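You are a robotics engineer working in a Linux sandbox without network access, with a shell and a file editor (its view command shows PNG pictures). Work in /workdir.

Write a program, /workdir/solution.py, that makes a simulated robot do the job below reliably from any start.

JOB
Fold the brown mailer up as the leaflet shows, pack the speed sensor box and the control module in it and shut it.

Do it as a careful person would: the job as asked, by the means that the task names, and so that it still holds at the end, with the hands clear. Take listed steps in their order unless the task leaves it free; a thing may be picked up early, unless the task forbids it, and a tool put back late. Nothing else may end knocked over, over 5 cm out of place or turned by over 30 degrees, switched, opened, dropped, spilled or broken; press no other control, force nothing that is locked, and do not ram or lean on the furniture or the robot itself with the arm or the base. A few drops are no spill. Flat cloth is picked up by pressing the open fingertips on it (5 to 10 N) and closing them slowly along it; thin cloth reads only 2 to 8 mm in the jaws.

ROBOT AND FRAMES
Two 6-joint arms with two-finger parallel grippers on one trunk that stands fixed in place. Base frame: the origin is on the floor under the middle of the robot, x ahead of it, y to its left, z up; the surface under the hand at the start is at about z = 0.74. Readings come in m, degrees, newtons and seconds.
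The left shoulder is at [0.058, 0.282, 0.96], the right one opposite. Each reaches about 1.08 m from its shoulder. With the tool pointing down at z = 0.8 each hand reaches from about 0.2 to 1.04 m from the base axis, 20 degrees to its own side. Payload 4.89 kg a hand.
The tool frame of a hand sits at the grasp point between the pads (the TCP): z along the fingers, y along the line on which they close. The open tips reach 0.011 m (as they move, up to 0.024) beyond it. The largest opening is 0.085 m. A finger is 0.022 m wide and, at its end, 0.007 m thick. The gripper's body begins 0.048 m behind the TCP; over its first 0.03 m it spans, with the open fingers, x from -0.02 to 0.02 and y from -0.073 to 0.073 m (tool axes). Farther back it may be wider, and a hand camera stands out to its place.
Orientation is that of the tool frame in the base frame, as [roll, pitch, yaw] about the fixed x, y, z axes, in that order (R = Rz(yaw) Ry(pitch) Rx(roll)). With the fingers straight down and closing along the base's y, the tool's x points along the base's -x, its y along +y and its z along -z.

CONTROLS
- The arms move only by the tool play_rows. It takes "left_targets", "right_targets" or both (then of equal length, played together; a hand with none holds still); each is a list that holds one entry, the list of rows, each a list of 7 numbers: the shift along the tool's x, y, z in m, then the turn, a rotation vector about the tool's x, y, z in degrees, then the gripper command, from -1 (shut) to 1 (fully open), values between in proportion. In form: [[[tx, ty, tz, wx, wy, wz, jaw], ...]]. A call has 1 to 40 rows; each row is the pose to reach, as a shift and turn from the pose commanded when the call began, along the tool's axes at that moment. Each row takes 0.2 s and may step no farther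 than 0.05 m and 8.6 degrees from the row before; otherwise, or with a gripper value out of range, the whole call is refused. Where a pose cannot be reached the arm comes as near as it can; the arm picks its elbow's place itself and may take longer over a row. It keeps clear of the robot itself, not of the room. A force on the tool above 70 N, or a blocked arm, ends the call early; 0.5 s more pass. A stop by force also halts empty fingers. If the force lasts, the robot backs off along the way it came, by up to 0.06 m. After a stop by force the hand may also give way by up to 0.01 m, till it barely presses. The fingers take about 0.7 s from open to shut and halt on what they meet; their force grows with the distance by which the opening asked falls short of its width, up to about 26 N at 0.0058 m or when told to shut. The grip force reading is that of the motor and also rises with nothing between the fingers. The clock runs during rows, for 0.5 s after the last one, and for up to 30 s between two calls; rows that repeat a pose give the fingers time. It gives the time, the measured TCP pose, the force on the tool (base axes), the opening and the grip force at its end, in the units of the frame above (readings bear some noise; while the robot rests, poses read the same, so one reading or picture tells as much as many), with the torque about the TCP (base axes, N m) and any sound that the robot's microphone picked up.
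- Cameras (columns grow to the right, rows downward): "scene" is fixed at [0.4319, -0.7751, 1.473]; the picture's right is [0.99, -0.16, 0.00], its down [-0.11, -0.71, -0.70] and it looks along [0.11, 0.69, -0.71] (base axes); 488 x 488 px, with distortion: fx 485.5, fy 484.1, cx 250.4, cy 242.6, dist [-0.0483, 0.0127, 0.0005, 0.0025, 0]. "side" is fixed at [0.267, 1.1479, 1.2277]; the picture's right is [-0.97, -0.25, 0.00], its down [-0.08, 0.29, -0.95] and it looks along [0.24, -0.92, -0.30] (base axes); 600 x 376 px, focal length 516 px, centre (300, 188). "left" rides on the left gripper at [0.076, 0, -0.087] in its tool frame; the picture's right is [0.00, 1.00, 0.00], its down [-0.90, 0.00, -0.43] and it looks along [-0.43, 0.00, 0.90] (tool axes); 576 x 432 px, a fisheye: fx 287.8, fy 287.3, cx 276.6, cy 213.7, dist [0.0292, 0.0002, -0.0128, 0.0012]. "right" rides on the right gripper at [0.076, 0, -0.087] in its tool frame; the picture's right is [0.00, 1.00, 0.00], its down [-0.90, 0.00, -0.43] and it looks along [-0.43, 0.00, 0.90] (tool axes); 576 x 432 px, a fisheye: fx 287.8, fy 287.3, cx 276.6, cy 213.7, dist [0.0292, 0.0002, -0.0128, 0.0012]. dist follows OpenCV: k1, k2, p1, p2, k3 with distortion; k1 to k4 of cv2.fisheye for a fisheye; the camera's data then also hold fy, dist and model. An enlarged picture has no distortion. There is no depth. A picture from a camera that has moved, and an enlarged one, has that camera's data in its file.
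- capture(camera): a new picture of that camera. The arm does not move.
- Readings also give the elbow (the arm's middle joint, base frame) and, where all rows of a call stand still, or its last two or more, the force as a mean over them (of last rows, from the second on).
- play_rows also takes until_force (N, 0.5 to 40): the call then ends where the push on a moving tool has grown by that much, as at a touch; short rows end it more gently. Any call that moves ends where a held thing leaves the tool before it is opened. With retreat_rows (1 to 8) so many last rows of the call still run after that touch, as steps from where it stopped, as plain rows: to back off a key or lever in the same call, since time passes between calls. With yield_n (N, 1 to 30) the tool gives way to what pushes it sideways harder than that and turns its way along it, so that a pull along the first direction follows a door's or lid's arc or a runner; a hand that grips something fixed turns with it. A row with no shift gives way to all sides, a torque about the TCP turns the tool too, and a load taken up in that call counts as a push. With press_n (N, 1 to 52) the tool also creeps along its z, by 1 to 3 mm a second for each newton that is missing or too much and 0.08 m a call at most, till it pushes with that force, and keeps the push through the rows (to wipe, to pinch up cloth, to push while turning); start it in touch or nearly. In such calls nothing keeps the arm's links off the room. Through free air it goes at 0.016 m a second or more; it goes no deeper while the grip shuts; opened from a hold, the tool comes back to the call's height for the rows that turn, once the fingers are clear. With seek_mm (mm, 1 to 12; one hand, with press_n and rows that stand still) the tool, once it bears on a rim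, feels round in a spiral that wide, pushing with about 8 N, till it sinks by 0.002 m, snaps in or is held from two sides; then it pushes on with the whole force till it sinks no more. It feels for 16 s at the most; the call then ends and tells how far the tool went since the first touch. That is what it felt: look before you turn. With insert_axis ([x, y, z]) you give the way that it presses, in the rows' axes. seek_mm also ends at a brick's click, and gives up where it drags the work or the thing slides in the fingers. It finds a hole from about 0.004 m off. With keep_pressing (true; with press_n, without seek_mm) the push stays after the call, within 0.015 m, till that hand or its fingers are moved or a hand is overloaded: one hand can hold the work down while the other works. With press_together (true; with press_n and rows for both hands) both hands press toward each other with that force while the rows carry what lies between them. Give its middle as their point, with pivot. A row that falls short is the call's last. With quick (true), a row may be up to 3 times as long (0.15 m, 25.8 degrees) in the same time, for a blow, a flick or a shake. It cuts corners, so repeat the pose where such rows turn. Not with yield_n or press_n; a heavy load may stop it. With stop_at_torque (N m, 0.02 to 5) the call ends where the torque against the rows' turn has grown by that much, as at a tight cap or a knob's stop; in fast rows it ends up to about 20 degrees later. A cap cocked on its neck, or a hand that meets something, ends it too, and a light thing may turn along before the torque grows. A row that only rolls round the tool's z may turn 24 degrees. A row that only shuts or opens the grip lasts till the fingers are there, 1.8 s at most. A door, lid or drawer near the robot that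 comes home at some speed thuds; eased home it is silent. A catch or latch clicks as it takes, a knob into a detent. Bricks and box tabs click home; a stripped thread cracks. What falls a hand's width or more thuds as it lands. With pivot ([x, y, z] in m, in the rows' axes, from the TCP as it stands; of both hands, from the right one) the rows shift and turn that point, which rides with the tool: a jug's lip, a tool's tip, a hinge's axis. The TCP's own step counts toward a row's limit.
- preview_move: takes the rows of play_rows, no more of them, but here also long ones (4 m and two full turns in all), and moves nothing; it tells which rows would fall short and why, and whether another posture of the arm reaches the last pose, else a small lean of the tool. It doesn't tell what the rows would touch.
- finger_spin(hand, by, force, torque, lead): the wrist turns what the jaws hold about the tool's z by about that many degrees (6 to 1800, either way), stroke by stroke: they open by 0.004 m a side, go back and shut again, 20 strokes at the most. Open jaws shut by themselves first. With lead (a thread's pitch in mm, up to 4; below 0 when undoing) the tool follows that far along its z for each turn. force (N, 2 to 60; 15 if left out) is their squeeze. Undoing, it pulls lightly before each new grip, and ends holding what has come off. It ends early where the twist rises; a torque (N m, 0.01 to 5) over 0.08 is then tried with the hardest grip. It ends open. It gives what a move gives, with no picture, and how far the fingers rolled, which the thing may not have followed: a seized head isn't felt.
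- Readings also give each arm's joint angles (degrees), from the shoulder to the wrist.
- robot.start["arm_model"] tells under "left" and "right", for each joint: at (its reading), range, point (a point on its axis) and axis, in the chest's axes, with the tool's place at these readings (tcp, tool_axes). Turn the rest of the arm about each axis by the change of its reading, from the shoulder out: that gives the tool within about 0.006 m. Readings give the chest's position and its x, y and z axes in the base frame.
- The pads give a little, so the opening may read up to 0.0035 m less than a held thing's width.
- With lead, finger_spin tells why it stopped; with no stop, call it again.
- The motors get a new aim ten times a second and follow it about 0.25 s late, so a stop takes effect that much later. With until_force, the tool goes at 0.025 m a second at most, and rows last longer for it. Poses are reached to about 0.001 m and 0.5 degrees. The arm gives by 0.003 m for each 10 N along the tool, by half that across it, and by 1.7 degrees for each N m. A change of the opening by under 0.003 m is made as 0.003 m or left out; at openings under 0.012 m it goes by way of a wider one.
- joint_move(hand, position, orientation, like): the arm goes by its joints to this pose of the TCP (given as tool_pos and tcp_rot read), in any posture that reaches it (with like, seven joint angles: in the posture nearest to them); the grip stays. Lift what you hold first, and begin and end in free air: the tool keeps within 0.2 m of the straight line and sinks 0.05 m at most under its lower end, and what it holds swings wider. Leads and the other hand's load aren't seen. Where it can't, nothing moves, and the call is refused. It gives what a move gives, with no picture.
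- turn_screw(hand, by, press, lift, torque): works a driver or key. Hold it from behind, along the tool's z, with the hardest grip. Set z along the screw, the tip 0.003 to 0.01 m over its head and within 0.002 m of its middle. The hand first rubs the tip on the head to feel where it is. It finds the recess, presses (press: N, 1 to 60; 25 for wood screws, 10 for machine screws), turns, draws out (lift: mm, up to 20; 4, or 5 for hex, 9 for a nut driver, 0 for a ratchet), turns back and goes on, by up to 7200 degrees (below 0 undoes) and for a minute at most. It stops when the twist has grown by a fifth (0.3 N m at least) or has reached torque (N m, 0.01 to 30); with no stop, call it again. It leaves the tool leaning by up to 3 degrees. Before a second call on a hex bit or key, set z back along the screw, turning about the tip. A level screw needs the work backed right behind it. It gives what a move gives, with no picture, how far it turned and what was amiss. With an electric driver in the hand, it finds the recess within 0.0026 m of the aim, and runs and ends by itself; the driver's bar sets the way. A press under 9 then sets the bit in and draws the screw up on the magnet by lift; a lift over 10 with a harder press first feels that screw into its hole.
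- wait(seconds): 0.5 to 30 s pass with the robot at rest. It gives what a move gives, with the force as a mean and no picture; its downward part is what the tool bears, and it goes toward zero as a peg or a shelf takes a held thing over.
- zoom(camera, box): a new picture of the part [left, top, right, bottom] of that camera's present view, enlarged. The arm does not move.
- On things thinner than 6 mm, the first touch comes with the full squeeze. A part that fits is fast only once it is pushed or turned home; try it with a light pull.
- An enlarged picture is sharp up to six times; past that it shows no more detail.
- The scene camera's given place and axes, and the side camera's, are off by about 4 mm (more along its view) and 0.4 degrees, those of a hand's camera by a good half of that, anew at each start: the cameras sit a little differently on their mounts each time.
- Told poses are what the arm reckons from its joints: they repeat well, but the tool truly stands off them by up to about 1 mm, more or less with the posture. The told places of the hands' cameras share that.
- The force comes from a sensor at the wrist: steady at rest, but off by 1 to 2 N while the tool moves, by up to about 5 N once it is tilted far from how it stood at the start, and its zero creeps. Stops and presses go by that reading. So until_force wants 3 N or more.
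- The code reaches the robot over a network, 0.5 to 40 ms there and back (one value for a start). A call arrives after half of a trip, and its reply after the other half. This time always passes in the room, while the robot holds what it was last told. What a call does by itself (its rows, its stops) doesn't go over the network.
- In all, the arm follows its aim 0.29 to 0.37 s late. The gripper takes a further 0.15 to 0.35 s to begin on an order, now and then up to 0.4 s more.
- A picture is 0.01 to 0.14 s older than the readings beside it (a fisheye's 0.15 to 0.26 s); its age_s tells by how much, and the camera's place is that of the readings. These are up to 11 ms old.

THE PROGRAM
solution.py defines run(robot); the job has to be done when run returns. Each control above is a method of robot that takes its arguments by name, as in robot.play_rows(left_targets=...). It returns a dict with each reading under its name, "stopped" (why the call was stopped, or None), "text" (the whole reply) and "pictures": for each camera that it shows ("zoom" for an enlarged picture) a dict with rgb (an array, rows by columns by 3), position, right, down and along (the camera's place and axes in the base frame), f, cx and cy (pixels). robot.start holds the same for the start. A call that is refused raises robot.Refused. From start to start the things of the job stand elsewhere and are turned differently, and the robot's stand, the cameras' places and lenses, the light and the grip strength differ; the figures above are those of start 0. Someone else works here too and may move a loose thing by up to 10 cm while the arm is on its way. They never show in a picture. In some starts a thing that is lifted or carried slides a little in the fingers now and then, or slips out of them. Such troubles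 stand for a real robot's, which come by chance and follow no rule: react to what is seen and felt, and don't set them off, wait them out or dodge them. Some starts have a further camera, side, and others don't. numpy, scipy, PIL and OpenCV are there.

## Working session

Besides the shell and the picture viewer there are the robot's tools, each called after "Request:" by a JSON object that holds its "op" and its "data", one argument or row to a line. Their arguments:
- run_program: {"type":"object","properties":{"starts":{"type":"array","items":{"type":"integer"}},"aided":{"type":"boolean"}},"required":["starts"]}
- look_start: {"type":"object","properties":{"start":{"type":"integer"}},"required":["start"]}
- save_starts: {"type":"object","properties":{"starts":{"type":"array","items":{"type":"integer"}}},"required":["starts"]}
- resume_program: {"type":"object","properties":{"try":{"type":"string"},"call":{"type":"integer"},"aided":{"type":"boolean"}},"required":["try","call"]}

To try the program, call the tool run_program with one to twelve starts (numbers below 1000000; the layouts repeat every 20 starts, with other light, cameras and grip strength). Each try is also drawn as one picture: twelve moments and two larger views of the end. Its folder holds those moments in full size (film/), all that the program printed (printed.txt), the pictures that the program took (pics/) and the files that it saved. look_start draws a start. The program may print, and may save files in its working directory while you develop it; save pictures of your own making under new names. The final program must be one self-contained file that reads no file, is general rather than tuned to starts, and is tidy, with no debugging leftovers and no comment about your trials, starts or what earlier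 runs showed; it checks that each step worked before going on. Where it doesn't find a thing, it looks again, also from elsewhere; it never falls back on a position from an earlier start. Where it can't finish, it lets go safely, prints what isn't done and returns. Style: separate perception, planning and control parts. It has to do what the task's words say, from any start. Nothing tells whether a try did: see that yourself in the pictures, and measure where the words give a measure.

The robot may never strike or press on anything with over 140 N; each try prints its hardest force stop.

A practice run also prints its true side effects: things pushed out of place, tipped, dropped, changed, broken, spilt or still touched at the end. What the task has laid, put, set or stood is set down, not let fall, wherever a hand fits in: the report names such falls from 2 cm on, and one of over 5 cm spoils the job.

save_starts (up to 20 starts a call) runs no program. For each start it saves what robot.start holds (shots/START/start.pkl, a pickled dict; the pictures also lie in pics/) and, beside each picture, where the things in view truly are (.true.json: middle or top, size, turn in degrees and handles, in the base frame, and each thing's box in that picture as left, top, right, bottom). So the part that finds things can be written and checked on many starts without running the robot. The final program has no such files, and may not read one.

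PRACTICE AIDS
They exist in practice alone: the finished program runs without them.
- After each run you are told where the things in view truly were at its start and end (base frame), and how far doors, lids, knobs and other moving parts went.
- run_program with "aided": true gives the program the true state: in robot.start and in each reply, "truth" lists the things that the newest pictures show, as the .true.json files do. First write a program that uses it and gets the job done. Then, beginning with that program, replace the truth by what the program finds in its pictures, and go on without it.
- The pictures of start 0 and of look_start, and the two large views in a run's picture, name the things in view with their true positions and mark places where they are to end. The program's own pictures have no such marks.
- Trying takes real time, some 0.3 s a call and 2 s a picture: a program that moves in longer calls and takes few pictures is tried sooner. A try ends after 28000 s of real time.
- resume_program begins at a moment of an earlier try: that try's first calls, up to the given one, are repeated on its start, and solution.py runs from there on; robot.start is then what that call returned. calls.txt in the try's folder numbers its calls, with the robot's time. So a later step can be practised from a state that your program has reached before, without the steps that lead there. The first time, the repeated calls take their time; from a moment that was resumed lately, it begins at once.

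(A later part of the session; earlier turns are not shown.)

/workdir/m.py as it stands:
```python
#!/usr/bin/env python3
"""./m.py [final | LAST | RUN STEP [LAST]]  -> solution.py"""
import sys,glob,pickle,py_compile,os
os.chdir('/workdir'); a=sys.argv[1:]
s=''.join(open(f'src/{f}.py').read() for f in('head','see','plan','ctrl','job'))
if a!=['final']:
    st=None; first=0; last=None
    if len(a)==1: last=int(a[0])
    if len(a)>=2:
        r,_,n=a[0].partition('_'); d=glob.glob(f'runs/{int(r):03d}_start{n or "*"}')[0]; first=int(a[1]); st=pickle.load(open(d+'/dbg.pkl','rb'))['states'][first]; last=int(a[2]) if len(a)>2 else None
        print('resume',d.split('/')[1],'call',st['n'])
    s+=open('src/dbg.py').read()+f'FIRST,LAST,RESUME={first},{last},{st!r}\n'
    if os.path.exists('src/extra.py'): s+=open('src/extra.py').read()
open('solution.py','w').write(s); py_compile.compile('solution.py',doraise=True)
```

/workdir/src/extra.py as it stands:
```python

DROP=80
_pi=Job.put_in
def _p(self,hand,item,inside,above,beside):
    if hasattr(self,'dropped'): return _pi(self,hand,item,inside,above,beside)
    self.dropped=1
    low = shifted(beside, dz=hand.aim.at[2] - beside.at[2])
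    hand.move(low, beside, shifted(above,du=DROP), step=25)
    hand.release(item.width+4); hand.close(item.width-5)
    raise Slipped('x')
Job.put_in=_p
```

```bash
cd /workdir; mv src/extra.py dev/extra_drop.py; ./m.py final; wc solution.py; ls runs | tail -5; ls runs/061*; ls runs/061*/film runs/061*/pics | head -80; cat runs/061*/log.txt | cut -c1-220; tail -30 runs/061*/calls.txt | cut -c1-200
```

```text
 1529  8582 71170 solution.py
059_start37
059_start38
059_start39
060_start38
061_start37
calls.txt
dbg.pkl
film
film.png
log.txt
pics
printed.txt
solution.py
runs/061_start37/film:
00_0s.png
01_34s.png
02_77s.png
03_109s.png
04_141s.png
05_179s.png
06_251s.png
07_319s.png
08_399s.png
09_507s.png
10_706s.png
11_819s.png

runs/061_start37/pics:
357_right.json
357_right.png
359_left.json
359_left.png
369_left.json
369_left.png
375_left.json
375_left.png
376_right.json
376_right.png
378_left.json
378_left.png
380_left.json
380_left.png
381_right.json
381_right.png
383_left.json
383_left.png
384_right.json
384_right.png
386_left.json
386_left.png
387_right.json
387_right.png
389_left.json
389_left.png
390_right.json
390_right.png
393_left.json
393_left.png
394_right.json
394_right.png
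396_left.json
396_left.png
397_right.json
397_right.png
399_left.json
399_left.png
400_right.json
400_right.png
402_left.json
402_left.png
403_right.json
403_right.png
405_left.json
405_left.png
406_right.json
406_right.png
408_left.json
408_left.png
409_right.json
409_right.png
411_left.json
411_left.png
412_right.json
412_right.png
415_left.json
415_left.png
416_right.json
416_right.png
418_left.json
418_left.png
419_right.json
419_right.png
421_left.json
The speed sensor box slipped from the fingers.
   [323] NOTE heard: thud
Trouble while trying to pack the speed sensor box: the speed sensor box is not in the mailer.
  [330] look at [-0.4  0.3] 0.2 mis 0.021 err [1.6 0.3] 0.2
Trouble while trying to pack the speed sensor box: not everything is in sight.
  [347] look at [-0.5  0.2] 0.2 mis 0.020 err [1.5 0.2] 0.2
Trouble while trying to pack the speed sensor box: not everything is in sight.
  [362] look at [-0.5  0.3] 0.3 mis 0.021 err [1.5 0.3] 0.3
Trouble while trying to pack the speed sensor box: not everything is in sight.
  [377] look at [-0.2  0.7] 0.2 mis 0.020 err [1.8 0.7] 0.2
Trouble while trying to pack the speed sensor box: not everything is in sight.
  [392] look at [-0.6  0.6] 0.1 mis 0.020 err [1.4 0.6] 0.1
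Trouble while trying to pack the speed sensor box: not everything is in sight.
14 pack the speed sensor  t=819 F=3
Not done: pack the speed sensor box.
375 771.5 s play_rows
376 771.5 s capture
377 771.5 s capture
378 774.1 s play_rows
379 774.1 s capture
380 774.1 s capture
381 776.2 s play_rows
382 776.2 s capture
383 776.2 s capture
384 784.6 s play_rows
385 784.6 s capture
386 784.6 s capture
387 787.2 s play_rows
388 787.2 s capture
389 787.3 s capture
390 803.1 s play_rows
391 803.1 s capture
392 803.1 s capture
393 805.6 s play_rows
394 805.7 s capture
395 805.7 s capture
396 807.7 s play_rows
397 807.7 s capture
398 807.8 s capture
399 816.3 s play_rows
400 816.3 s capture
401 816.4 s capture
402 819.0 s play_rows
403 819.0 s capture
404 819.0 s capture
```

Request:
{"op": "run_program", "data": {
  "starts": [40,41,42,43,44,45,46,47,48,49]
}}

```text
start 40: the program ran to its end; ended at 795 s after 376 calls; force stops 0; side effects: none; picture: runs/062_start40/film.png
truly, at the start (base frame, m): brown mailer middle [0.51, 0.011, 0.741], turned -92.0 degrees; speed sensor box middle [0.476, 0.281, 0.749], turned -130.0 degrees; brown mailer inside top [0.514, 0.01, 0.743], turned -92.0 degrees; control module middle [0.516, -0.385, 0.749], turned 117.0 degrees; brown mailer left inner wall middle [0.517, 0.195, 0.741], turned to -0.0 degrees (shut 90.0, open 0.0); brown mailer left wall top middle [0.516, 0.162, 0.741], turned to -0.0 degrees (shut 90.0, open 0.0); brown mailer left outer wall middle [0.515, 0.129, 0.741], turned to -0.0 degrees (shut 90.0, open 0.0); brown mailer left back ear middle [0.594, 0.115, 0.741], turned to 0.0 degrees (shut 90.0, open 0.0); brown mailer right lid wing middle [0.667, -0.095, 0.741], turned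 to 0.0 degrees (shut 90.0, open 0.0); brown mailer left front ear middle [0.434, 0.121, 0.741], turned to -0.0 degrees (shut 90.0, open 0.0); brown mailer right back ear middle [0.585, -0.1, 0.741], turned to 0.0 degrees (shut 90.0, open 0.0); brown mailer right inner wall middle [0.502, -0.174, 0.741], turned to -0.0 degrees (shut 90.0, open 0.0); brown mailer right wall top middle [0.504, -0.141, 0.741], turned to -0.0 degrees (shut 90.0, open 0.0); brown mailer left lid wing middle [0.675, 0.103, 0.741], turned to 0.0 degrees (shut 90.0, open 0.0); brown mailer back wall middle [0.591, 0.007, 0.741], turned to -0.0 degrees (shut 90.0, open 0.0); brown mailer right outer wall middle [0.505, -0.108, 0.741], turned to -0.0 degrees (shut 90.0, open 0.0)
truly, at the end (base frame, m): brown mailer middle [0.452, 0.002, 0.741], turned -89.0 degrees; speed sensor box middle [0.446, 0.001, 0.752], turned -89.0 degrees; brown mailer inside top [0.456, 0.002, 0.743], turned -89.0 degrees; control module middle [0.444, 0.001, 0.77], turned 92.0 degrees; brown mailer left wall top middle [0.451, 0.088, 0.801], turned to 93.0 degrees (shut 90.0, open 0.0); brown mailer right wall top middle [0.452, -0.083, 0.801], turned to 93.3 degrees (shut 90.0, open 0.0); brown mailer left back ear middle [0.479, 0.088, 0.77], turned to 89.5 degrees (shut 90.0, open 0.0); brown mailer right back ear middle [0.481, -0.082, 0.77], turned to 89.5 degrees (shut 90.0, open 0.0); brown mailer left outer wall middle [0.451, 0.091, 0.772], turned to 89.6 degrees (shut 90.0, open 0.0); brown mailer left lid wing middle [0.452, 0.078, 0.777], turned to 93.4 degrees (shut 90.0, open 0.0); brown mailer right outer wall middle [0.452, -0.086, 0.772], turned to 89.6 degrees (shut 90.0, open 0.0); brown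 mailer left inner wall middle [0.451, 0.084, 0.772], turned to 86.3 degrees (shut 90.0, open 0.0); brown mailer right lid wing middle [0.453, -0.074, 0.777], turned to 91.8 degrees (shut 90.0, open 0.0); brown mailer right inner wall middle [0.452, -0.079, 0.772], turned to 86.0 degrees (shut 90.0, open 0.0); brown mailer left front ear middle [0.421, 0.087, 0.77], turned to 89.4 degrees (shut 90.0, open 0.0); brown mailer right front ear middle [0.423, -0.083, 0.77], turned to 89.4 degrees (shut 90.0, open 0.0)
truly, parts that move: brown mailer left inner wall turns from 90 (shut) to 0 (open) degrees: -0 at the start, -0.1 to 137.2 on the way, 86.3 at the end; brown mailer left wall top turns from 90 (shut) to 0 (open) degrees: -0 at the start, -0 to 94.5 on the way, 93 at the end; brown mailer left outer wall turns from 90 (shut) to 0 (open) degrees: -0 at the start, -0.1 to 90.5 on the way, 89.6 at the end; brown mailer left back ear turns from 90 (shut) to 0 (open) degrees: 0 at the start, -53.6 to 156.2 on the way, 89.5 at the end; brown mailer right lid wing turns from 90 (shut) to 0 (open) degrees: 0 at the start, 0 to 172 on the way, 91.8 at the end; brown mailer left front ear turns from 90 (shut) to 0 (open) degrees: -0 at the start, -62 to 159 on the way, 89.4 at the end; brown mailer right back ear turns from 90 (shut) to 0 (open) degrees: 0 at the start, -53.6 to 153 on the way, 89.5 at the end; brown mailer right inner wall turns from 90 (shut) to 0 (open) degrees: -0 at the start, -0.1 to 138.1 on the way, 86 at the end
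The mailer is folded, packed and shut.

start 41: the program ran to its end; ended at 892 s after 420 calls; force stops 0; side effects: none; picture: runs/062_start41/film.png
truly, at the start (base frame, m): brown mailer middle [0.597, 0.066, 0.741], turned 69.0 degrees; speed sensor box middle [0.629, 0.432, 0.749], turned 139.0 degrees; brown mailer inside top [0.594, 0.067, 0.743], turned 69.0 degrees; control module middle [0.696, -0.218, 0.749], turned -72.0 degrees; brown mailer left inner wall middle [0.532, -0.106, 0.741], turned to -0.0 degrees (shut 90.0, open 0.0); brown mailer left wall top middle [0.543, -0.076, 0.741], turned to -0.0 degrees (shut 90.0, open 0.0); brown mailer left outer wall middle [0.555, -0.045, 0.741], turned to -0.0 degrees (shut 90.0, open 0.0); brown mailer right back ear middle [0.561, 0.195, 0.741], turned to 0.0 degrees (shut 90.0, open 0.0); brown mailer left front ear middle [0.634, -0.063, 0.741], turned to -0.0 degrees (shut 90.0, open 0.0); brown mailer right inner wall middle [0.663, 0.238, 0.741], turned to -0.0 degrees (shut 90.0, open 0.0); brown mailer right lid wing middle [0.482, 0.216, 0.741], turned to 0.0 degrees (shut 90.0, open 0.0); brown mailer right wall top middle [0.651, 0.208, 0.741], turned to -0.0 degrees (shut 90.0, open 0.0); brown mailer left back ear middle [0.484, -0.006, 0.741], turned to 0.0 degrees (shut 90.0, open 0.0); brown mailer right outer wall middle [0.639, 0.177, 0.741], turned to -0.0 degrees (shut 90.0, open 0.0); brown mailer front wall middle [0.673, 0.037, 0.741], turned to 0.0 degrees (shut 90.0, open 0.0); brown mailer back wall middle [0.521, 0.095, 0.741], turned to -0.0 degrees (shut 90.0, open 0.0)
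truly, at the end (base frame, m): brown mailer middle [0.494, 0.001, 0.741], turned -89.0 degrees; speed sensor box middle [0.491, 0.0, 0.752], turned 91.0 degrees; brown mailer inside top [0.498, 0.001, 0.743], turned -89.0 degrees; control module middle [0.491, 0.003, 0.77], turned -89.0 degrees; brown mailer right wall top middle [0.496, -0.084, 0.801], turned to 93.0 degrees (shut 90.0, open 0.0); brown mailer left wall top middle [0.493, 0.086, 0.801], turned to 92.9 degrees (shut 90.0, open 0.0); brown mailer left back ear middle [0.521, 0.087, 0.77], turned to 89.5 degrees (shut 90.0, open 0.0); brown mailer right back ear middle [0.524, -0.084, 0.77], turned to 89.5 degrees (shut 90.0, open 0.0); brown mailer right outer wall middle [0.496, -0.087, 0.772], turned to 89.6 degrees (shut 90.0, open 0.0); brown mailer left outer wall middle [0.492, 0.09, 0.772], turned to 89.6 degrees (shut 90.0, open 0.0); brown mailer right lid wing middle [0.497, -0.075, 0.777], turned to 92.2 degrees (shut 90.0, open 0.0); brown mailer left lid wing middle [0.494, 0.077, 0.777], turned to 92.8 degrees (shut 90.0, open 0.0); brown mailer right inner wall middle [0.495, -0.08, 0.772], turned to 86.3 degrees (shut 90.0, open 0.0); brown mailer left inner wall middle [0.493, 0.082, 0.772], turned to 86.4 degrees (shut 90.0, open 0.0); brown mailer right front ear middle [0.466, -0.085, 0.77], turned to 89.4 degrees (shut 90.0, open 0.0); brown mailer left front ear middle [0.463, 0.086, 0.77], turned to 89.4 degrees (shut 90.0, open 0.0)
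truly, parts that move: brown mailer left inner wall turns from 90 (shut) to 0 (open) degrees: -0 at the start, -0.1 to 137.5 on the way, 86.4 at the end; brown mailer left wall top turns from 90 (shut) to 0 (open) degrees: -0 at the start, -0 to 94.5 on the way, 92.9 at the end; brown mailer left outer wall turns from 90 (shut) to 0 (open) degrees: -0 at the start, -0.1 to 90.5 on the way, 89.6 at the end; brown mailer right back ear turns from 90 (shut) to 0 (open) degrees: 0 at the start, -49.7 to 157.4 on the way, 89.5 at the end; brown mailer left front ear turns from 90 (shut) to 0 (open) degrees: -0 at the start, -63.1 to 156.9 on the way, 89.4 at the end; brown mailer right inner wall turns from 90 (shut) to 0 (open) degrees: -0 at the start, -0 to 137.2 on the way, 86.3 at the end; brown mailer right lid wing turns from 90 (shut) to 0 (open) degrees: 0 at the start, 0 to 172 on the way, 92.2 at the end; brown mailer right wall top turns from 90 (shut) to 0 (open) degrees: -0 at the start, -0 to 94.5 on the way, 93 at the end
The mailer is folded, packed and shut.

start 42: the program ran to its end; ended at 808 s after 378 calls; force stops 0; side effects: none; picture: runs/062_start42/film.png
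truly, at the start (base frame, m): brown mailer middle [0.551, 0.082, 0.741], turned 150.0 degrees; speed sensor box middle [0.615, 0.394, 0.749], turned 89.0 degrees; brown mailer inside top [0.549, 0.079, 0.743], turned 150.0 degrees; control module middle [0.435, -0.354, 0.749], turned 71.0 degrees; brown mailer right front ear middle [0.498, 0.205, 0.741], turned to -0.0 degrees (shut 90.0, open 0.0); brown mailer front wall middle [0.592, 0.153, 0.741], turned to 0.0 degrees (shut 90.0, open 0.0); brown mailer left lid wing middle [0.557, -0.107, 0.741], turned to 0.0 degrees (shut 90.0, open 0.0); brown mailer right outer wall middle [0.449, 0.141, 0.741], turned to -0.0 degrees (shut 90.0, open 0.0); brown mailer right wall top middle [0.42, 0.158, 0.741], turned to -0.0 degrees (shut 90.0, open 0.0); brown mailer right inner wall middle [0.392, 0.174, 0.741], turned to -0.0 degrees (shut 90.0, open 0.0); brown mailer left back ear middle [0.605, -0.041, 0.741], turned to 0.0 degrees (shut 90.0, open 0.0); brown mailer lid middle [0.471, -0.058, 0.741], turned to -0.0 degrees (shut 90.0, open 0.0); brown mailer tuck flap middle [0.433, -0.124, 0.741], turned to -0.0 degrees (shut 90.0, open 0.0); brown mailer back wall middle [0.511, 0.011, 0.741], turned to -0.0 degrees (shut 90.0, open 0.0); brown mailer left front ear middle [0.685, 0.098, 0.741], turned to -0.0 degrees (shut 90.0, open 0.0); brown mailer left outer wall middle [0.654, 0.023, 0.741], turned to -0.0 degrees (shut 90.0, open 0.0)
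truly, at the end (base frame, m): brown mailer middle [0.447, 0.012, 0.741], turned -94.0 degrees; speed sensor box middle [0.441, 0.011, 0.752], turned 87.0 degrees; brown mailer inside top [0.451, 0.012, 0.743], turned -94.0 degrees; control module middle [0.44, 0.013, 0.77], turned 86.0 degrees; brown mailer left wall top middle [0.453, 0.097, 0.801], turned to 92.9 degrees (shut 90.0, open 0.0); brown mailer right wall top middle [0.441, -0.073, 0.801], turned to 93.1 degrees (shut 90.0, open 0.0); brown mailer left back ear middle [0.481, 0.095, 0.77], turned to 89.5 degrees (shut 90.0, open 0.0); brown mailer left outer wall middle [0.453, 0.101, 0.772], turned to 89.6 degrees (shut 90.0, open 0.0); brown mailer left lid wing middle [0.454, 0.088, 0.777], turned to 93.0 degrees (shut 90.0, open 0.0); brown mailer left inner wall middle [0.453, 0.094, 0.772], turned to 86.4 degrees (shut 90.0, open 0.0); brown mailer right back ear middle [0.469, -0.075, 0.77], turned to 89.5 degrees (shut 90.0, open 0.0); brown mailer left front ear middle [0.424, 0.099, 0.77], turned to 89.4 degrees (shut 90.0, open 0.0); brown mailer right outer wall middle [0.441, -0.076, 0.772], turned to 89.6 degrees (shut 90.0, open 0.0); brown mailer right lid wing middle [0.443, -0.063, 0.777], turned to 92.6 degrees (shut 90.0, open 0.0); brown mailer right inner wall middle [0.441, -0.069, 0.772], turned to 86.2 degrees (shut 90.0, open 0.0); brown mailer lid middle [0.447, 0.012, 0.799], turned to 91.4 degrees (shut 90.0, open 0.0)
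truly, parts that move: brown mailer right front ear turns from 90 (shut) to 0 (open) degrees: -0 at the start, -63.6 to 160.8 on the way, 89.4 at the end; brown mailer front wall turns from 90 (shut) to 0 (open) degrees: 0 at the start, 0 to 156.8 on the way, 89.2 at the end; brown mailer left lid wing turns from 90 (shut) to 0 (open) degrees: 0 at the start, 0 to 172 on the way, 93 at the end; brown mailer right outer wall turns from 90 (shut) to 0 (open) degrees: -0 at the start, -0 to 90.5 on the way, 89.6 at the end; brown mailer right wall top turns from 90 (shut) to 0 (open) degrees: -0 at the start, -0 to 94.6 on the way, 93.1 at the end; brown mailer right inner wall turns from 90 (shut) to 0 (open) degrees: -0 at the start, -0.1 to 138 on the way, 86.2 at the end; brown mailer left back ear turns from 90 (shut) to 0 (open) degrees: 0 at the start, -54.3 to 156.8 on the way, 89.5 at the end; brown mailer lid turns from 90 (shut) to 0 (open) degrees: -0 at the start, -78.9 to 91.4 on the way, 91.4 at the end
The mailer is folded, packed and shut.

start 43: the program ran to its end; ended at 827 s after 401 calls; force stops 0; side effects: none; picture: runs/062_start43/film.png
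truly, at the start (base frame, m): brown mailer middle [0.479, -0.133, 0.741], turned -9.0 degrees; speed sensor box middle [0.424, 0.3, 0.749], turned 138.0 degrees; brown mailer inside top [0.479, -0.129, 0.743], turned -9.0 degrees; control module middle [0.499, -0.314, 0.749], turned 153.0 degrees; brown mailer tuck flap middle [0.517, 0.101, 0.741], turned to -0.0 degrees (shut 90.0, open 0.0); brown mailer right front ear middle [0.572, -0.229, 0.741], turned to -0.0 degrees (shut 90.0, open 0.0); brown mailer lid middle [0.504, 0.026, 0.741], turned to -0.0 degrees (shut 90.0, open 0.0); brown mailer front wall middle [0.466, -0.213, 0.741], turned to 0.0 degrees (shut 90.0, open 0.0); brown mailer right lid wing middle [0.602, 0.011, 0.741], turned to 0.0 degrees (shut 90.0, open 0.0); brown mailer left lid wing middle [0.407, 0.042, 0.741], turned to 0.0 degrees (shut 90.0, open 0.0); brown mailer back wall middle [0.492, -0.053, 0.741], turned to -0.0 degrees (shut 90.0, open 0.0); brown mailer right back ear middle [0.598, -0.071, 0.741], turned to 0.0 degrees (shut 90.0, open 0.0); brown mailer right outer wall middle [0.596, -0.152, 0.741], turned to -0.0 degrees (shut 90.0, open 0.0); brown mailer left front ear middle [0.36, -0.195, 0.741], turned to -0.0 degrees (shut 90.0, open 0.0); brown mailer right wall top middle [0.629, -0.157, 0.741], turned to -0.0 degrees (shut 90.0, open 0.0); brown mailer right inner wall middle [0.661, -0.162, 0.741], turned to -0.0 degrees (shut 90.0, open 0.0)
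truly, at the end (base frame, m): brown mailer middle [0.45, 0.005, 0.741], turned -92.0 degrees; speed sensor box middle [0.446, 0.006, 0.752], turned 88.0 degrees; brown mailer inside top [0.454, 0.005, 0.743], turned -92.0 degrees; control module middle [0.442, 0.005, 0.77], turned -91.0 degrees; brown mailer left wall top middle [0.453, 0.09, 0.801], turned to 91.4 degrees (shut 90.0, open 0.0); brown mailer right wall top middle [0.447, -0.08, 0.801], turned to 93.3 degrees (shut 90.0, open 0.0); brown mailer left back ear middle [0.481, 0.089, 0.77], turned to 89.5 degrees (shut 90.0, open 0.0); brown mailer right back ear middle [0.475, -0.081, 0.77], turned to 89.5 degrees (shut 90.0, open 0.0); brown mailer left outer wall middle [0.453, 0.093, 0.772], turned to 89.5 degrees (shut 90.0, open 0.0); brown mailer left lid wing middle [0.454, 0.081, 0.777], turned to 91.5 degrees (shut 90.0, open 0.0); brown mailer left inner wall middle [0.453, 0.086, 0.772], turned to 87.9 degrees (shut 90.0, open 0.0); brown mailer right outer wall middle [0.447, -0.084, 0.772], turned to 89.6 degrees (shut 90.0, open 0.0); brown mailer right lid wing middle [0.448, -0.071, 0.777], turned to 92.6 degrees (shut 90.0, open 0.0); brown mailer right inner wall middle [0.447, -0.077, 0.772], turned to 86.0 degrees (shut 90.0, open 0.0); brown mailer left front ear middle [0.424, 0.091, 0.77], turned to 89.4 degrees (shut 90.0, open 0.0); brown mailer right front ear middle [0.418, -0.079, 0.77], turned to 89.4 degrees (shut 90.0, open 0.0)
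truly, parts that move: brown mailer tuck flap turns from 90 (shut) to 0 (open) degrees: -0 at the start, -0 to 88.1 on the way, 88.1 at the end; brown mailer right front ear turns from 90 (shut) to 0 (open) degrees: -0 at the start, -67.3 to 159.7 on the way, 89.4 at the end; brown mailer lid turns from 90 (shut) to 0 (open) degrees: -0 at the start, -80.1 to 91.4 on the way, 91.4 at the end; brown mailer front wall turns from 90 (shut) to 0 (open) degrees: 0 at the start, 0 to 158 on the way, 89.2 at the end; brown mailer right lid wing turns from 90 (shut) to 0 (open) degrees: 0 at the start, 0 to 172 on the way, 92.6 at the end; brown mailer left lid wing turns from 90 (shut) to 0 (open) degrees: 0 at the start, 0 to 172 on the way, 91.5 at the end; brown mailer back wall turns from 90 (shut) to 0 (open) degrees: -0 at the start, -0 to 156.5 on the way, 91.2 at the end; brown mailer right back ear turns from 90 (shut) to 0 (open) degrees: 0 at the start, -55.5 to 155.9 on the way, 89.5 at the end
Trouble while trying to lay the blank straight at the table's edge: the fingers met something beside the speed sensor box.
The mailer is folded, packed and shut.

start 44: the program ran to its end; ended at 807 s after 390 calls; force stops 0; side effects: none; picture: runs/062_start44/film.png
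truly, at the start (base frame, m): brown mailer middle [0.524, -0.084, 0.741], turned -150.0 degrees; speed sensor box middle [0.597, 0.191, 0.749], turned 110.0 degrees; brown mailer inside top [0.526, -0.088, 0.743], turned -150.0 degrees; control module middle [0.527, -0.456, 0.749], turned -96.0 degrees; brown mailer left front ear middle [0.578, 0.039, 0.741], turned to -0.0 degrees (shut 90.0, open 0.0); brown mailer left inner wall middle [0.685, 0.007, 0.741], turned to -0.0 degrees (shut 90.0, open 0.0); brown mailer left wall top middle [0.656, -0.009, 0.741], turned to -0.0 degrees (shut 90.0, open 0.0); brown mailer left outer wall middle [0.627, -0.026, 0.741], turned to -0.0 degrees (shut 90.0, open 0.0); brown mailer left back ear middle [0.657, -0.101, 0.741], turned to 0.0 degrees (shut 90.0, open 0.0); brown mailer front wall middle [0.484, -0.014, 0.741], turned to 0.0 degrees (shut 90.0, open 0.0); brown mailer tuck flap middle [0.642, -0.291, 0.741], turned to -0.0 degrees (shut 90.0, open 0.0); brown mailer right lid wing middle [0.518, -0.274, 0.741], turned to 0.0 degrees (shut 90.0, open 0.0); brown mailer lid middle [0.604, -0.225, 0.741], turned to -0.0 degrees (shut 90.0, open 0.0); brown mailer back wall middle [0.565, -0.155, 0.741], turned to -0.0 degrees (shut 90.0, open 0.0); brown mailer left lid wing middle [0.69, -0.176, 0.741], turned to 0.0 degrees (shut 90.0, open 0.0); leaflet middle [0.861, -0.159, 0.873], turned -86.0 degrees
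truly, at the end (base frame, m): brown mailer middle [0.452, 0.007, 0.741], turned -93.0 degrees; speed sensor box middle [0.448, 0.006, 0.752], turned 88.0 degrees; brown mailer inside top [0.456, 0.007, 0.743], turned -93.0 degrees; control module middle [0.438, 0.009, 0.77], turned -99.0 degrees; brown mailer left wall top middle [0.456, 0.092, 0.801], turned to 93.1 degrees (shut 90.0, open 0.0); brown mailer right wall top middle [0.447, -0.078, 0.801], turned to 93.3 degrees (shut 90.0, open 0.0); brown mailer left back ear middle [0.485, 0.091, 0.77], turned to 89.5 degrees (shut 90.0, open 0.0); brown mailer left outer wall middle [0.456, 0.096, 0.772], turned to 89.5 degrees (shut 90.0, open 0.0); brown mailer left lid wing middle [0.457, 0.083, 0.777], turned to 92.1 degrees (shut 90.0, open 0.0); brown mailer left inner wall middle [0.456, 0.088, 0.772], turned to 86.2 degrees (shut 90.0, open 0.0); brown mailer right back ear middle [0.475, -0.079, 0.77], turned to 89.5 degrees (shut 90.0, open 0.0); brown mailer right outer wall middle [0.447, -0.081, 0.772], turned to 89.6 degrees (shut 90.0, open 0.0); brown mailer right lid wing middle [0.449, -0.069, 0.777], turned to 92.7 degrees (shut 90.0, open 0.0); brown mailer right inner wall middle [0.447, -0.074, 0.772], turned to 86.0 degrees (shut 90.0, open 0.0); brown mailer left front ear middle [0.427, 0.094, 0.77], turned to 89.4 degrees (shut 90.0, open 0.0); brown mailer right front ear middle [0.418, -0.076, 0.77], turned to 89.4 degrees (shut 90.0, open 0.0)
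truly, parts that move: brown mailer left front ear turns from 90 (shut) to 0 (open) degrees: -0 at the start, -63.8 to 158.2 on the way, 89.4 at the end; brown mailer left inner wall turns from 90 (shut) to 0 (open) degrees: -0 at the start, -0.1 to 137.1 on the way, 86.2 at the end; brown mailer left wall top turns from 90 (shut) to 0 (open) degrees: -0 at the start, -0 to 94.8 on the way, 93.1 at the end; brown mailer left outer wall turns from 90 (shut) to 0 (open) degrees: -0 at the start, -0.1 to 90.5 on the way, 89.5 at the end; brown mailer left back ear turns from 90 (shut) to 0 (open) degrees: 0 at the start, -51.9 to 155 on the way, 89.5 at the end; brown mailer front wall turns from 90 (shut) to 0 (open) degrees: 0 at the start, 0 to 156.8 on the way, 89.2 at the end; brown mailer tuck flap turns from 90 (shut) to 0 (open) degrees: -0 at the start, -0 to 88.5 on the way, 88.2 at the end; brown mailer right lid wing turns from 90 (shut) to 0 (open) degrees: 0 at the start, 0 to 172 on the way, 92.7 at the end
The mailer is folded, packed and shut.

start 45: the program ran to its end; ended at 762 s after 361 calls; force stops 1, the hardest at 70 N; side effects: none; picture: runs/062_start45/film.png
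truly, at the start (base frame, m): brown mailer middle [0.429, 0.009, 0.741], turned -116.0 degrees; speed sensor box middle [0.436, 0.241, 0.749], turned -30.0 degrees; brown mailer inside top [0.433, 0.007, 0.743], turned -116.0 degrees; control module middle [0.611, -0.333, 0.749], turned -122.0 degrees; brown mailer right lid wing middle [0.53, -0.151, 0.741], turned to 0.0 degrees (shut 90.0, open 0.0); brown mailer left inner wall middle [0.511, 0.174, 0.741], turned to -0.0 degrees (shut 90.0, open 0.0); brown mailer right back ear middle [0.454, -0.123, 0.741], turned to 0.0 degrees (shut 90.0, open 0.0); brown mailer left wall top middle [0.496, 0.145, 0.741], turned to -0.0 degrees (shut 90.0, open 0.0); brown mailer left back ear middle [0.548, 0.07, 0.741], turned to 0.0 degrees (shut 90.0, open 0.0); brown mailer right inner wall middle [0.348, -0.156, 0.741], turned to -0.0 degrees (shut 90.0, open 0.0); brown mailer left outer wall middle [0.482, 0.115, 0.741], turned to -0.0 degrees (shut 90.0, open 0.0); leaflet middle [0.869, 0.042, 0.873], turned -92.0 degrees; brown mailer left lid wing middle [0.618, 0.026, 0.741], turned to 0.0 degrees (shut 90.0, open 0.0); brown mailer right wall top middle [0.362, -0.127, 0.741], turned to -0.0 degrees (shut 90.0, open 0.0); brown mailer right outer wall middle [0.377, -0.097, 0.741], turned to -0.0 degrees (shut 90.0, open 0.0); brown mailer lid middle [0.574, -0.062, 0.741], turned to -0.0 degrees (shut 90.0, open 0.0)
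truly, at the end (base frame, m): brown mailer middle [0.453, 0.009, 0.741], turned -96.0 degrees; speed sensor box middle [0.45, 0.007, 0.752], turned -96.0 degrees; brown mailer inside top [0.457, 0.008, 0.743], turned -96.0 degrees; control module middle [0.449, 0.007, 0.77], turned -95.0 degrees; brown mailer left wall top middle [0.462, 0.094, 0.801], turned to 91.4 degrees (shut 90.0, open 0.0); brown mailer right wall top middle [0.445, -0.076, 0.802], turned to 83.7 degrees (shut 90.0, open 0.0); brown mailer left back ear middle [0.49, 0.091, 0.77], turned to 89.5 degrees (shut 90.0, open 0.0); brown mailer left outer wall middle [0.462, 0.097, 0.772], turned to 89.5 degrees (shut 90.0, open 0.0); brown mailer left lid wing middle [0.462, 0.084, 0.777], turned to 92.9 degrees (shut 90.0, open 0.0); brown mailer left inner wall middle [0.461, 0.09, 0.772], turned to 87.9 degrees (shut 90.0, open 0.0); brown mailer right back ear middle [0.473, -0.079, 0.77], turned to 89.5 degrees (shut 90.0, open 0.0); brown mailer left front ear middle [0.432, 0.096, 0.77], turned to 89.4 degrees (shut 90.0, open 0.0); brown mailer right lid wing middle [0.447, -0.068, 0.777], turned to 89.4 degrees (shut 90.0, open 0.0); brown mailer right outer wall middle [0.445, -0.079, 0.772], turned to 89.6 degrees (shut 90.0, open 0.0); brown mailer right inner wall middle [0.446, -0.072, 0.773], turned to 95.6 degrees (shut 90.0, open 0.0); brown mailer lid middle [0.454, 0.009, 0.799], turned to 91.4 degrees (shut 90.0, open 0.0)
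truly, parts that move: brown mailer right lid wing turns from 90 (shut) to 0 (open) degrees: 0 at the start, 0 to 172 on the way, 89.4 at the end; brown mailer left inner wall turns from 90 (shut) to 0 (open) degrees: -0 at the start, -0.1 to 137.3 on the way, 87.9 at the end; brown mailer right back ear turns from 90 (shut) to 0 (open) degrees: 0 at the start, -55.4 to 154 on the way, 89.5 at the end; brown mailer left wall top turns from 90 (shut) to 0 (open) degrees: -0 at the start, -0 to 92.8 on the way, 91.4 at the end; brown mailer left back ear turns from 90 (shut) to 0 (open) degrees: 0 at the start, -55.4 to 155.3 on the way, 89.5 at the end; brown mailer right inner wall turns from 90 (shut) to 0 (open) degrees: -0 at the start, -0.1 to 137.1 on the way, 95.6 at the end; brown mailer left outer wall turns from 90 (shut) to 0 (open) degrees: -0 at the start, -0.1 to 90.5 on the way, 89.5 at the end; brown mailer left lid wing turns from 90 (shut) to 0 (open) degrees: 0 at the start, 0 to 172 on the way, 92.9 at the end
Trouble while trying to roll the left side wall and lock its tab: a move ended early (stopped in row 3 (left hand): the force on the tool passed its limit at 70 N (the readings are from after the stop); the commanded pose is now the measured one).
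The mailer is folded, packed and shut.

start 46: the program ran to its end; ended at 788 s after 370 calls; force stops 0; side effects: none; picture: runs/062_start46/film.png
truly, at the start (base frame, m): brown mailer middle [0.637, -0.007, 0.741], turned -25.0 degrees; speed sensor box middle [0.683, 0.387, 0.749], turned -98.0 degrees; brown mailer inside top [0.639, -0.004, 0.743], turned -25.0 degrees; control module middle [0.752, -0.339, 0.749], turned 81.0 degrees; brown mailer left lid wing middle [0.616, 0.181, 0.741], turned to 0.0 degrees (shut 90.0, open 0.0); brown mailer tuck flap middle [0.738, 0.208, 0.741], turned to -0.0 degrees (shut 90.0, open 0.0); brown mailer lid middle [0.706, 0.139, 0.741], turned to -0.0 degrees (shut 90.0, open 0.0); brown mailer left back ear middle [0.574, 0.11, 0.741], turned to 0.0 degrees (shut 90.0, open 0.0); brown mailer right front ear middle [0.701, -0.125, 0.741], turned to -0.0 degrees (shut 90.0, open 0.0); brown mailer back wall middle [0.672, 0.067, 0.741], turned to -0.0 degrees (shut 90.0, open 0.0); brown mailer left wall top middle [0.5, 0.057, 0.741], turned to -0.0 degrees (shut 90.0, open 0.0); brown mailer left inner wall middle [0.47, 0.07, 0.741], turned to -0.0 degrees (shut 90.0, open 0.0); brown mailer left outer wall middle [0.53, 0.043, 0.741], turned to -0.0 degrees (shut 90.0, open 0.0); brown mailer right lid wing middle [0.795, 0.097, 0.741], turned to 0.0 degrees (shut 90.0, open 0.0); brown mailer front wall middle [0.603, -0.081, 0.741], turned to 0.0 degrees (shut 90.0, open 0.0); brown mailer right inner wall middle [0.805, -0.085, 0.741], turned to -0.0 degrees (shut 90.0, open 0.0)
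truly, at the end (base frame, m): brown mailer middle [0.537, 0.003, 0.741], turned -90.0 degrees; speed sensor box middle [0.531, 0.003, 0.752], turned -90.0 degrees; brown mailer inside top [0.541, 0.003, 0.743], turned -90.0 degrees; control module middle [0.53, 0.0, 0.77], turned 90.0 degrees; brown mailer left wall top middle [0.536, 0.088, 0.801], turned to 92.9 degrees (shut 90.0, open 0.0); brown mailer right wall top middle [0.537, -0.083, 0.801], turned to 93.1 degrees (shut 90.0, open 0.0); brown mailer left back ear middle [0.564, 0.088, 0.77], turned to 89.5 degrees (shut 90.0, open 0.0); brown mailer right back ear middle [0.566, -0.082, 0.77], turned to 89.5 degrees (shut 90.0, open 0.0); brown mailer left outer wall middle [0.536, 0.091, 0.772], turned to 89.6 degrees (shut 90.0, open 0.0); brown mailer left lid wing middle [0.537, 0.078, 0.777], turned to 93.0 degrees (shut 90.0, open 0.0); brown mailer right outer wall middle [0.537, -0.086, 0.772], turned to 89.6 degrees (shut 90.0, open 0.0); brown mailer right lid wing middle [0.538, -0.073, 0.777], turned to 92.7 degrees (shut 90.0, open 0.0); brown mailer left inner wall middle [0.536, 0.084, 0.772], turned to 86.4 degrees (shut 90.0, open 0.0); brown mailer right inner wall middle [0.537, -0.079, 0.772], turned to 86.2 degrees (shut 90.0, open 0.0); brown mailer left front ear middle [0.506, 0.087, 0.77], turned to 89.4 degrees (shut 90.0, open 0.0); brown mailer right front ear middle [0.508, -0.083, 0.77], turned to 89.4 degrees (shut 90.0, open 0.0)
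truly, parts that move: brown mailer left lid wing turns from 90 (shut) to 0 (open) degrees: 0 at the start, 0 to 172 on the way, 93 at the end; brown mailer tuck flap turns from 90 (shut) to 0 (open) degrees: -0 at the start, -0 to 89.4 on the way, 88.2 at the end; brown mailer lid turns from 90 (shut) to 0 (open) degrees: -0 at the start, -79.1 to 91.4 on the way, 91.4 at the end; brown mailer left back ear turns from 90 (shut) to 0 (open) degrees: 0 at the start, -51.9 to 155.1 on the way, 89.5 at the end; brown mailer right front ear turns from 90 (shut) to 0 (open) degrees: -0 at the start, -59.1 to 161.2 on the way, 89.4 at the end; brown mailer back wall turns from 90 (shut) to 0 (open) degrees: -0 at the start, -0 to 155.6 on the way, 91.2 at the end; brown mailer left wall top turns from 90 (shut) to 0 (open) degrees: -0 at the start, -0 to 94.5 on the way, 92.9 at the end; brown mailer left inner wall turns from 90 (shut) to 0 (open) degrees: -0 at the start, -0.1 to 136.7 on the way, 86.4 at the end
The mailer is folded, packed and shut.

start 47: the program ran to its end; ended at 789 s after 390 calls; force stops 0; side effects: none; picture: runs/062_start47/film.png
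truly, at the start (base frame, m): brown mailer middle [0.623, 0.028, 0.741], turned -163.0 degrees; speed sensor box middle [0.555, 0.264, 0.749], turned -94.0 degrees; brown mailer inside top [0.625, 0.024, 0.743], turned -163.0 degrees; control module middle [0.524, -0.341, 0.749], turned -13.0 degrees; brown mailer left front ear middle [0.702, 0.136, 0.741], turned to -0.0 degrees (shut 90.0, open 0.0); brown mailer front wall middle [0.599, 0.105, 0.741], turned to 0.0 degrees (shut 90.0, open 0.0); brown mailer tuck flap middle [0.694, -0.199, 0.741], turned to -0.0 degrees (shut 90.0, open 0.0); brown mailer left outer wall middle [0.737, 0.063, 0.741], turned to -0.0 degrees (shut 90.0, open 0.0); brown mailer left wall top middle [0.768, 0.073, 0.741], turned to -0.0 degrees (shut 90.0, open 0.0); brown mailer right lid wing middle [0.577, -0.156, 0.741], turned to 0.0 degrees (shut 90.0, open 0.0); brown mailer left inner wall middle [0.799, 0.083, 0.741], turned to -0.0 degrees (shut 90.0, open 0.0); brown mailer right front ear middle [0.497, 0.072, 0.741], turned to -0.0 degrees (shut 90.0, open 0.0); brown mailer lid middle [0.671, -0.126, 0.741], turned to -0.0 degrees (shut 90.0, open 0.0); brown mailer right back ear middle [0.545, -0.081, 0.741], turned to 0.0 degrees (shut 90.0, open 0.0); brown mailer left back ear middle [0.75, -0.017, 0.741], turned to 0.0 degrees (shut 90.0, open 0.0); brown mailer left lid wing middle [0.766, -0.097, 0.741], turned to 0.0 degrees (shut 90.0, open 0.0)
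truly, at the end (base frame, m): brown mailer middle [0.456, 0.0, 0.741], turned -88.0 degrees; speed sensor box middle [0.453, 0.0, 0.752], turned -88.0 degrees; brown mailer inside top [0.46, 0.0, 0.743], turned -88.0 degrees; control module middle [0.45, -0.001, 0.77], turned 92.0 degrees; brown mailer right wall top middle [0.459, -0.085, 0.801], turned to 92.9 degrees (shut 90.0, open 0.0); brown mailer left wall top middle [0.454, 0.085, 0.801], turned to 93.0 degrees (shut 90.0, open 0.0); brown mailer right back ear middle [0.487, -0.084, 0.77], turned to 89.5 degrees (shut 90.0, open 0.0); brown mailer left back ear middle [0.482, 0.086, 0.77], turned to 89.5 degrees (shut 90.0, open 0.0); brown mailer right outer wall middle [0.459, -0.088, 0.772], turned to 89.5 degrees (shut 90.0, open 0.0); brown mailer right lid wing middle [0.46, -0.077, 0.777], turned to 91.0 degrees (shut 90.0, open 0.0); brown mailer left outer wall middle [0.454, 0.089, 0.772], turned to 89.6 degrees (shut 90.0, open 0.0); brown mailer left lid wing middle [0.455, 0.076, 0.777], turned to 92.4 degrees (shut 90.0, open 0.0); brown mailer right inner wall middle [0.459, -0.081, 0.772], turned to 86.4 degrees (shut 90.0, open 0.0); brown mailer left inner wall middle [0.454, 0.081, 0.772], turned to 86.4 degrees (shut 90.0, open 0.0); brown mailer right front ear middle [0.429, -0.086, 0.77], turned to 89.4 degrees (shut 90.0, open 0.0); brown mailer left front ear middle [0.425, 0.084, 0.77], turned to 89.4 degrees (shut 90.0, open 0.0)
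truly, parts that move: brown mailer left front ear turns from 90 (shut) to 0 (open) degrees: -0 at the start, -65.2 to 158.3 on the way, 89.4 at the end; brown mailer front wall turns from 90 (shut) to 0 (open) degrees: 0 at the start, 0 to 157.3 on the way, 89.2 at the end; brown mailer tuck flap turns from 90 (shut) to 0 (open) degrees: -0 at the start, -0 to 88.2 on the way, 88.2 at the end; brown mailer left outer wall turns from 90 (shut) to 0 (open) degrees: -0 at the start, -0.1 to 90.4 on the way, 89.6 at the end; brown mailer left wall top turns from 90 (shut) to 0 (open) degrees: -0 at the start, -0 to 94.7 on the way, 93 at the end; brown mailer right lid wing turns from 90 (shut) to 0 (open) degrees: 0 at the start, 0 to 172 on the way, 91 at the end; brown mailer left inner wall turns from 90 (shut) to 0 (open) degrees: -0 at the start, -0.1 to 136.3 on the way, 86.4 at the end; brown mailer right front ear turns from 90 (shut) to 0 (open) degrees: -0 at the start, -65.2 to 157.6 on the way, 89.4 at the end
Trouble while trying to pack the control module: the control module is not in the fingers.
The mailer is folded, packed and shut.

start 48: the program ran to its end; ended at 799 s after 388 calls; force stops 0; side effects: none; picture: runs/062_start48/film.png
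truly, at the start (base frame, m): brown mailer middle [0.519, 0.062, 0.741], turned -67.0 degrees; speed sensor box middle [0.444, 0.295, 0.749], turned 28.0 degrees; brown mailer inside top [0.523, 0.064, 0.743], turned -67.0 degrees; control module middle [0.417, -0.267, 0.749], turned -73.0 degrees; brown mailer right inner wall middle [0.592, -0.107, 0.741], turned to -0.0 degrees (shut 90.0, open 0.0); brown mailer right wall top middle [0.579, -0.077, 0.741], turned to -0.0 degrees (shut 90.0, open 0.0); brown mailer right outer wall middle [0.566, -0.047, 0.741], turned to -0.0 degrees (shut 90.0, open 0.0); brown mailer right front ear middle [0.488, -0.068, 0.741], turned to -0.0 degrees (shut 90.0, open 0.0); brown mailer right back ear middle [0.635, -0.005, 0.741], turned to 0.0 degrees (shut 90.0, open 0.0); brown mailer front wall middle [0.444, 0.03, 0.741], turned to 0.0 degrees (shut 90.0, open 0.0); brown mailer back wall middle [0.594, 0.094, 0.741], turned to -0.0 degrees (shut 90.0, open 0.0); brown mailer right lid wing middle [0.706, 0.035, 0.741], turned to 0.0 degrees (shut 90.0, open 0.0); brown mailer left inner wall middle [0.446, 0.232, 0.741], turned to -0.0 degrees (shut 90.0, open 0.0); brown mailer left wall top middle [0.459, 0.202, 0.741], turned to -0.0 degrees (shut 90.0, open 0.0); brown mailer left back ear middle [0.55, 0.192, 0.741], turned to 0.0 degrees (shut 90.0, open 0.0); brown mailer left outer wall middle [0.472, 0.171, 0.741], turned to -0.0 degrees (shut 90.0, open 0.0)
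truly, at the end (base frame, m): brown mailer middle [0.455, 0.0, 0.741], turned -88.0 degrees; speed sensor box middle [0.451, -0.001, 0.752], turned -88.0 degrees; brown mailer inside top [0.459, 0.0, 0.743], turned -88.0 degrees; control module middle [0.45, 0.001, 0.77], turned -88.0 degrees; brown mailer right wall top middle [0.457, -0.085, 0.801], turned to 92.8 degrees (shut 90.0, open 0.0); brown mailer left wall top middle [0.452, 0.085, 0.801], turned to 92.9 degrees (shut 90.0, open 0.0); brown mailer right back ear middle [0.485, -0.084, 0.77], turned to 89.5 degrees (shut 90.0, open 0.0); brown mailer left back ear middle [0.481, 0.086, 0.77], turned to 89.5 degrees (shut 90.0, open 0.0); brown mailer right outer wall middle [0.457, -0.088, 0.772], turned to 89.5 degrees (shut 90.0, open 0.0); brown mailer right lid wing middle [0.458, -0.076, 0.777], turned to 91.2 degrees (shut 90.0, open 0.0); brown mailer left outer wall middle [0.452, 0.089, 0.772], turned to 89.6 degrees (shut 90.0, open 0.0); brown mailer left lid wing middle [0.454, 0.076, 0.777], turned to 92.7 degrees (shut 90.0, open 0.0); brown mailer right inner wall middle [0.457, -0.081, 0.772], turned to 86.5 degrees (shut 90.0, open 0.0); brown mailer left inner wall middle [0.452, 0.082, 0.772], turned to 86.4 degrees (shut 90.0, open 0.0); brown mailer right front ear middle [0.428, -0.086, 0.77], turned to 89.4 degrees (shut 90.0, open 0.0); brown mailer left front ear middle [0.423, 0.084, 0.77], turned to 89.4 degrees (shut 90.0, open 0.0)
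truly, parts that move: brown mailer right inner wall turns from 90 (shut) to 0 (open) degrees: -0 at the start, -0.1 to 136.8 on the way, 86.5 at the end; brown mailer right wall top turns from 90 (shut) to 0 (open) degrees: -0 at the start, -0 to 94.3 on the way, 92.8 at the end; brown mailer right outer wall turns from 90 (shut) to 0 (open) degrees: -0 at the start, -0 to 90.5 on the way, 89.5 at the end; brown mailer right front ear turns from 90 (shut) to 0 (open) degrees: -0 at the start, -63.2 to 159.2 on the way, 89.4 at the end; brown mailer right back ear turns from 90 (shut) to 0 (open) degrees: 0 at the start, -53.9 to 154.7 on the way, 89.5 at the end; brown mailer front wall turns from 90 (shut) to 0 (open) degrees: 0 at the start, 0 to 156.7 on the way, 89.2 at the end; brown mailer back wall turns from 90 (shut) to 0 (open) degrees: -0 at the start, -0 to 156.1 on the way, 91.2 at the end; brown mailer right lid wing turns from 90 (shut) to 0 (open) degrees: 0 at the start, 0 to 172 on the way, 91.2 at the end
The mailer is folded, packed and shut.

start 49: the program ran to its end; ended at 864 s after 422 calls; force stops 1, the hardest at 70 N; side effects: none; picture: runs/062_start49/film.png
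truly, at the start (base frame, m): brown mailer middle [0.55, 0.042, 0.741], turned -129.0 degrees; speed sensor box middle [0.412, 0.322, 0.749], turned -169.0 degrees; brown mailer inside top [0.553, 0.039, 0.743], turned -129.0 degrees; control module middle [0.455, -0.3, 0.749], turned 27.0 degrees; brown mailer left front ear middle [0.556, 0.176, 0.741], turned to -0.0 degrees (shut 90.0, open 0.0); brown mailer left inner wall middle [0.667, 0.184, 0.741], turned to -0.0 degrees (shut 90.0, open 0.0); brown mailer left wall top middle [0.646, 0.159, 0.741], turned to -0.0 degrees (shut 90.0, open 0.0); brown mailer left outer wall middle [0.625, 0.134, 0.741], turned to -0.0 degrees (shut 90.0, open 0.0); brown mailer right lid wing middle [0.613, -0.137, 0.741], turned to 0.0 degrees (shut 90.0, open 0.0); brown mailer right back ear middle [0.544, -0.092, 0.741], turned to 0.0 degrees (shut 90.0, open 0.0); brown mailer right inner wall middle [0.433, -0.101, 0.741], turned to -0.0 degrees (shut 90.0, open 0.0); brown mailer left back ear middle [0.68, 0.074, 0.741], turned to 0.0 degrees (shut 90.0, open 0.0); brown mailer right wall top middle [0.454, -0.076, 0.741], turned to -0.0 degrees (shut 90.0, open 0.0); brown mailer front wall middle [0.487, 0.093, 0.741], turned to 0.0 degrees (shut 90.0, open 0.0); brown mailer right outer wall middle [0.475, -0.05, 0.741], turned to -0.0 degrees (shut 90.0, open 0.0); brown mailer lid middle [0.675, -0.06, 0.741], turned to -0.0 degrees (shut 90.0, open 0.0)
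truly, at the end (base frame, m): brown mailer middle [0.45, 0.009, 0.741], turned -94.0 degrees; speed sensor box middle [0.445, 0.01, 0.752], turned 86.0 degrees; brown mailer inside top [0.453, 0.009, 0.743], turned -94.0 degrees; control module middle [0.443, 0.01, 0.77], turned 86.0 degrees; brown mailer left wall top middle [0.456, 0.094, 0.801], turned to 92.9 degrees (shut 90.0, open 0.0); brown mailer right wall top middle [0.443, -0.076, 0.801], turned to 93.0 degrees (shut 90.0, open 0.0); brown mailer left back ear middle [0.484, 0.092, 0.77], turned to 89.5 degrees (shut 90.0, open 0.0); brown mailer left outer wall middle [0.456, 0.097, 0.772], turned to 89.5 degrees (shut 90.0, open 0.0); brown mailer left lid wing middle [0.456, 0.085, 0.777], turned to 90.7 degrees (shut 90.0, open 0.0); brown mailer left inner wall middle [0.455, 0.09, 0.772], turned to 86.4 degrees (shut 90.0, open 0.0); brown mailer right back ear middle [0.472, -0.078, 0.77], turned to 89.5 degrees (shut 90.0, open 0.0); brown mailer left front ear middle [0.427, 0.096, 0.77], turned to 89.4 degrees (shut 90.0, open 0.0); brown mailer right outer wall middle [0.443, -0.079, 0.772], turned to 89.6 degrees (shut 90.0, open 0.0); brown mailer right lid wing middle [0.445, -0.067, 0.777], turned to 92.3 degrees (shut 90.0, open 0.0); brown mailer right inner wall middle [0.444, -0.072, 0.772], turned to 86.3 degrees (shut 90.0, open 0.0); brown mailer lid middle [0.45, 0.009, 0.799], turned to 91.4 degrees (shut 90.0, open 0.0)
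truly, parts that move: brown mailer left front ear turns from 90 (shut) to 0 (open) degrees: -0 at the start, -61.2 to 158.7 on the way, 89.4 at the end; brown mailer left inner wall turns from 90 (shut) to 0 (open) degrees: -0 at the start, -0.1 to 136.1 on the way, 86.4 at the end; brown mailer left wall top turns from 90 (shut) to 0 (open) degrees: -0 at the start, -0 to 94.5 on the way, 92.9 at the end; brown mailer left outer wall turns from 90 (shut) to 0 (open) degrees: -0 at the start, -0.1 to 90.4 on the way, 89.5 at the end; brown mailer right lid wing turns from 90 (shut) to 0 (open) degrees: 0 at the start, 0 to 172 on the way, 92.3 at the end; brown mailer right back ear turns from 90 (shut) to 0 (open) degrees: 0 at the start, -50.6 to 156.2 on the way, 89.5 at the end; brown mailer right inner wall turns from 90 (shut) to 0 (open) degrees: -0 at the start, -0.1 to 138.8 on the way, 86.3 at the end; brown mailer left back ear turns from 90 (shut) to 0 (open) degrees: 0 at the start, -50.6 to 155.9 on the way, 89.5 at the end
Trouble while trying to fold the front wall up: a move ended early (stopped in row 11 (left hand): the force on the tool passed its limit at 70 N (the readings are from after the stop); the commanded pose is now the measured one).
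Trouble while trying to fold the front wall up: a move ended early (the left hand fell short).
The mailer is folded, packed and shut.
```

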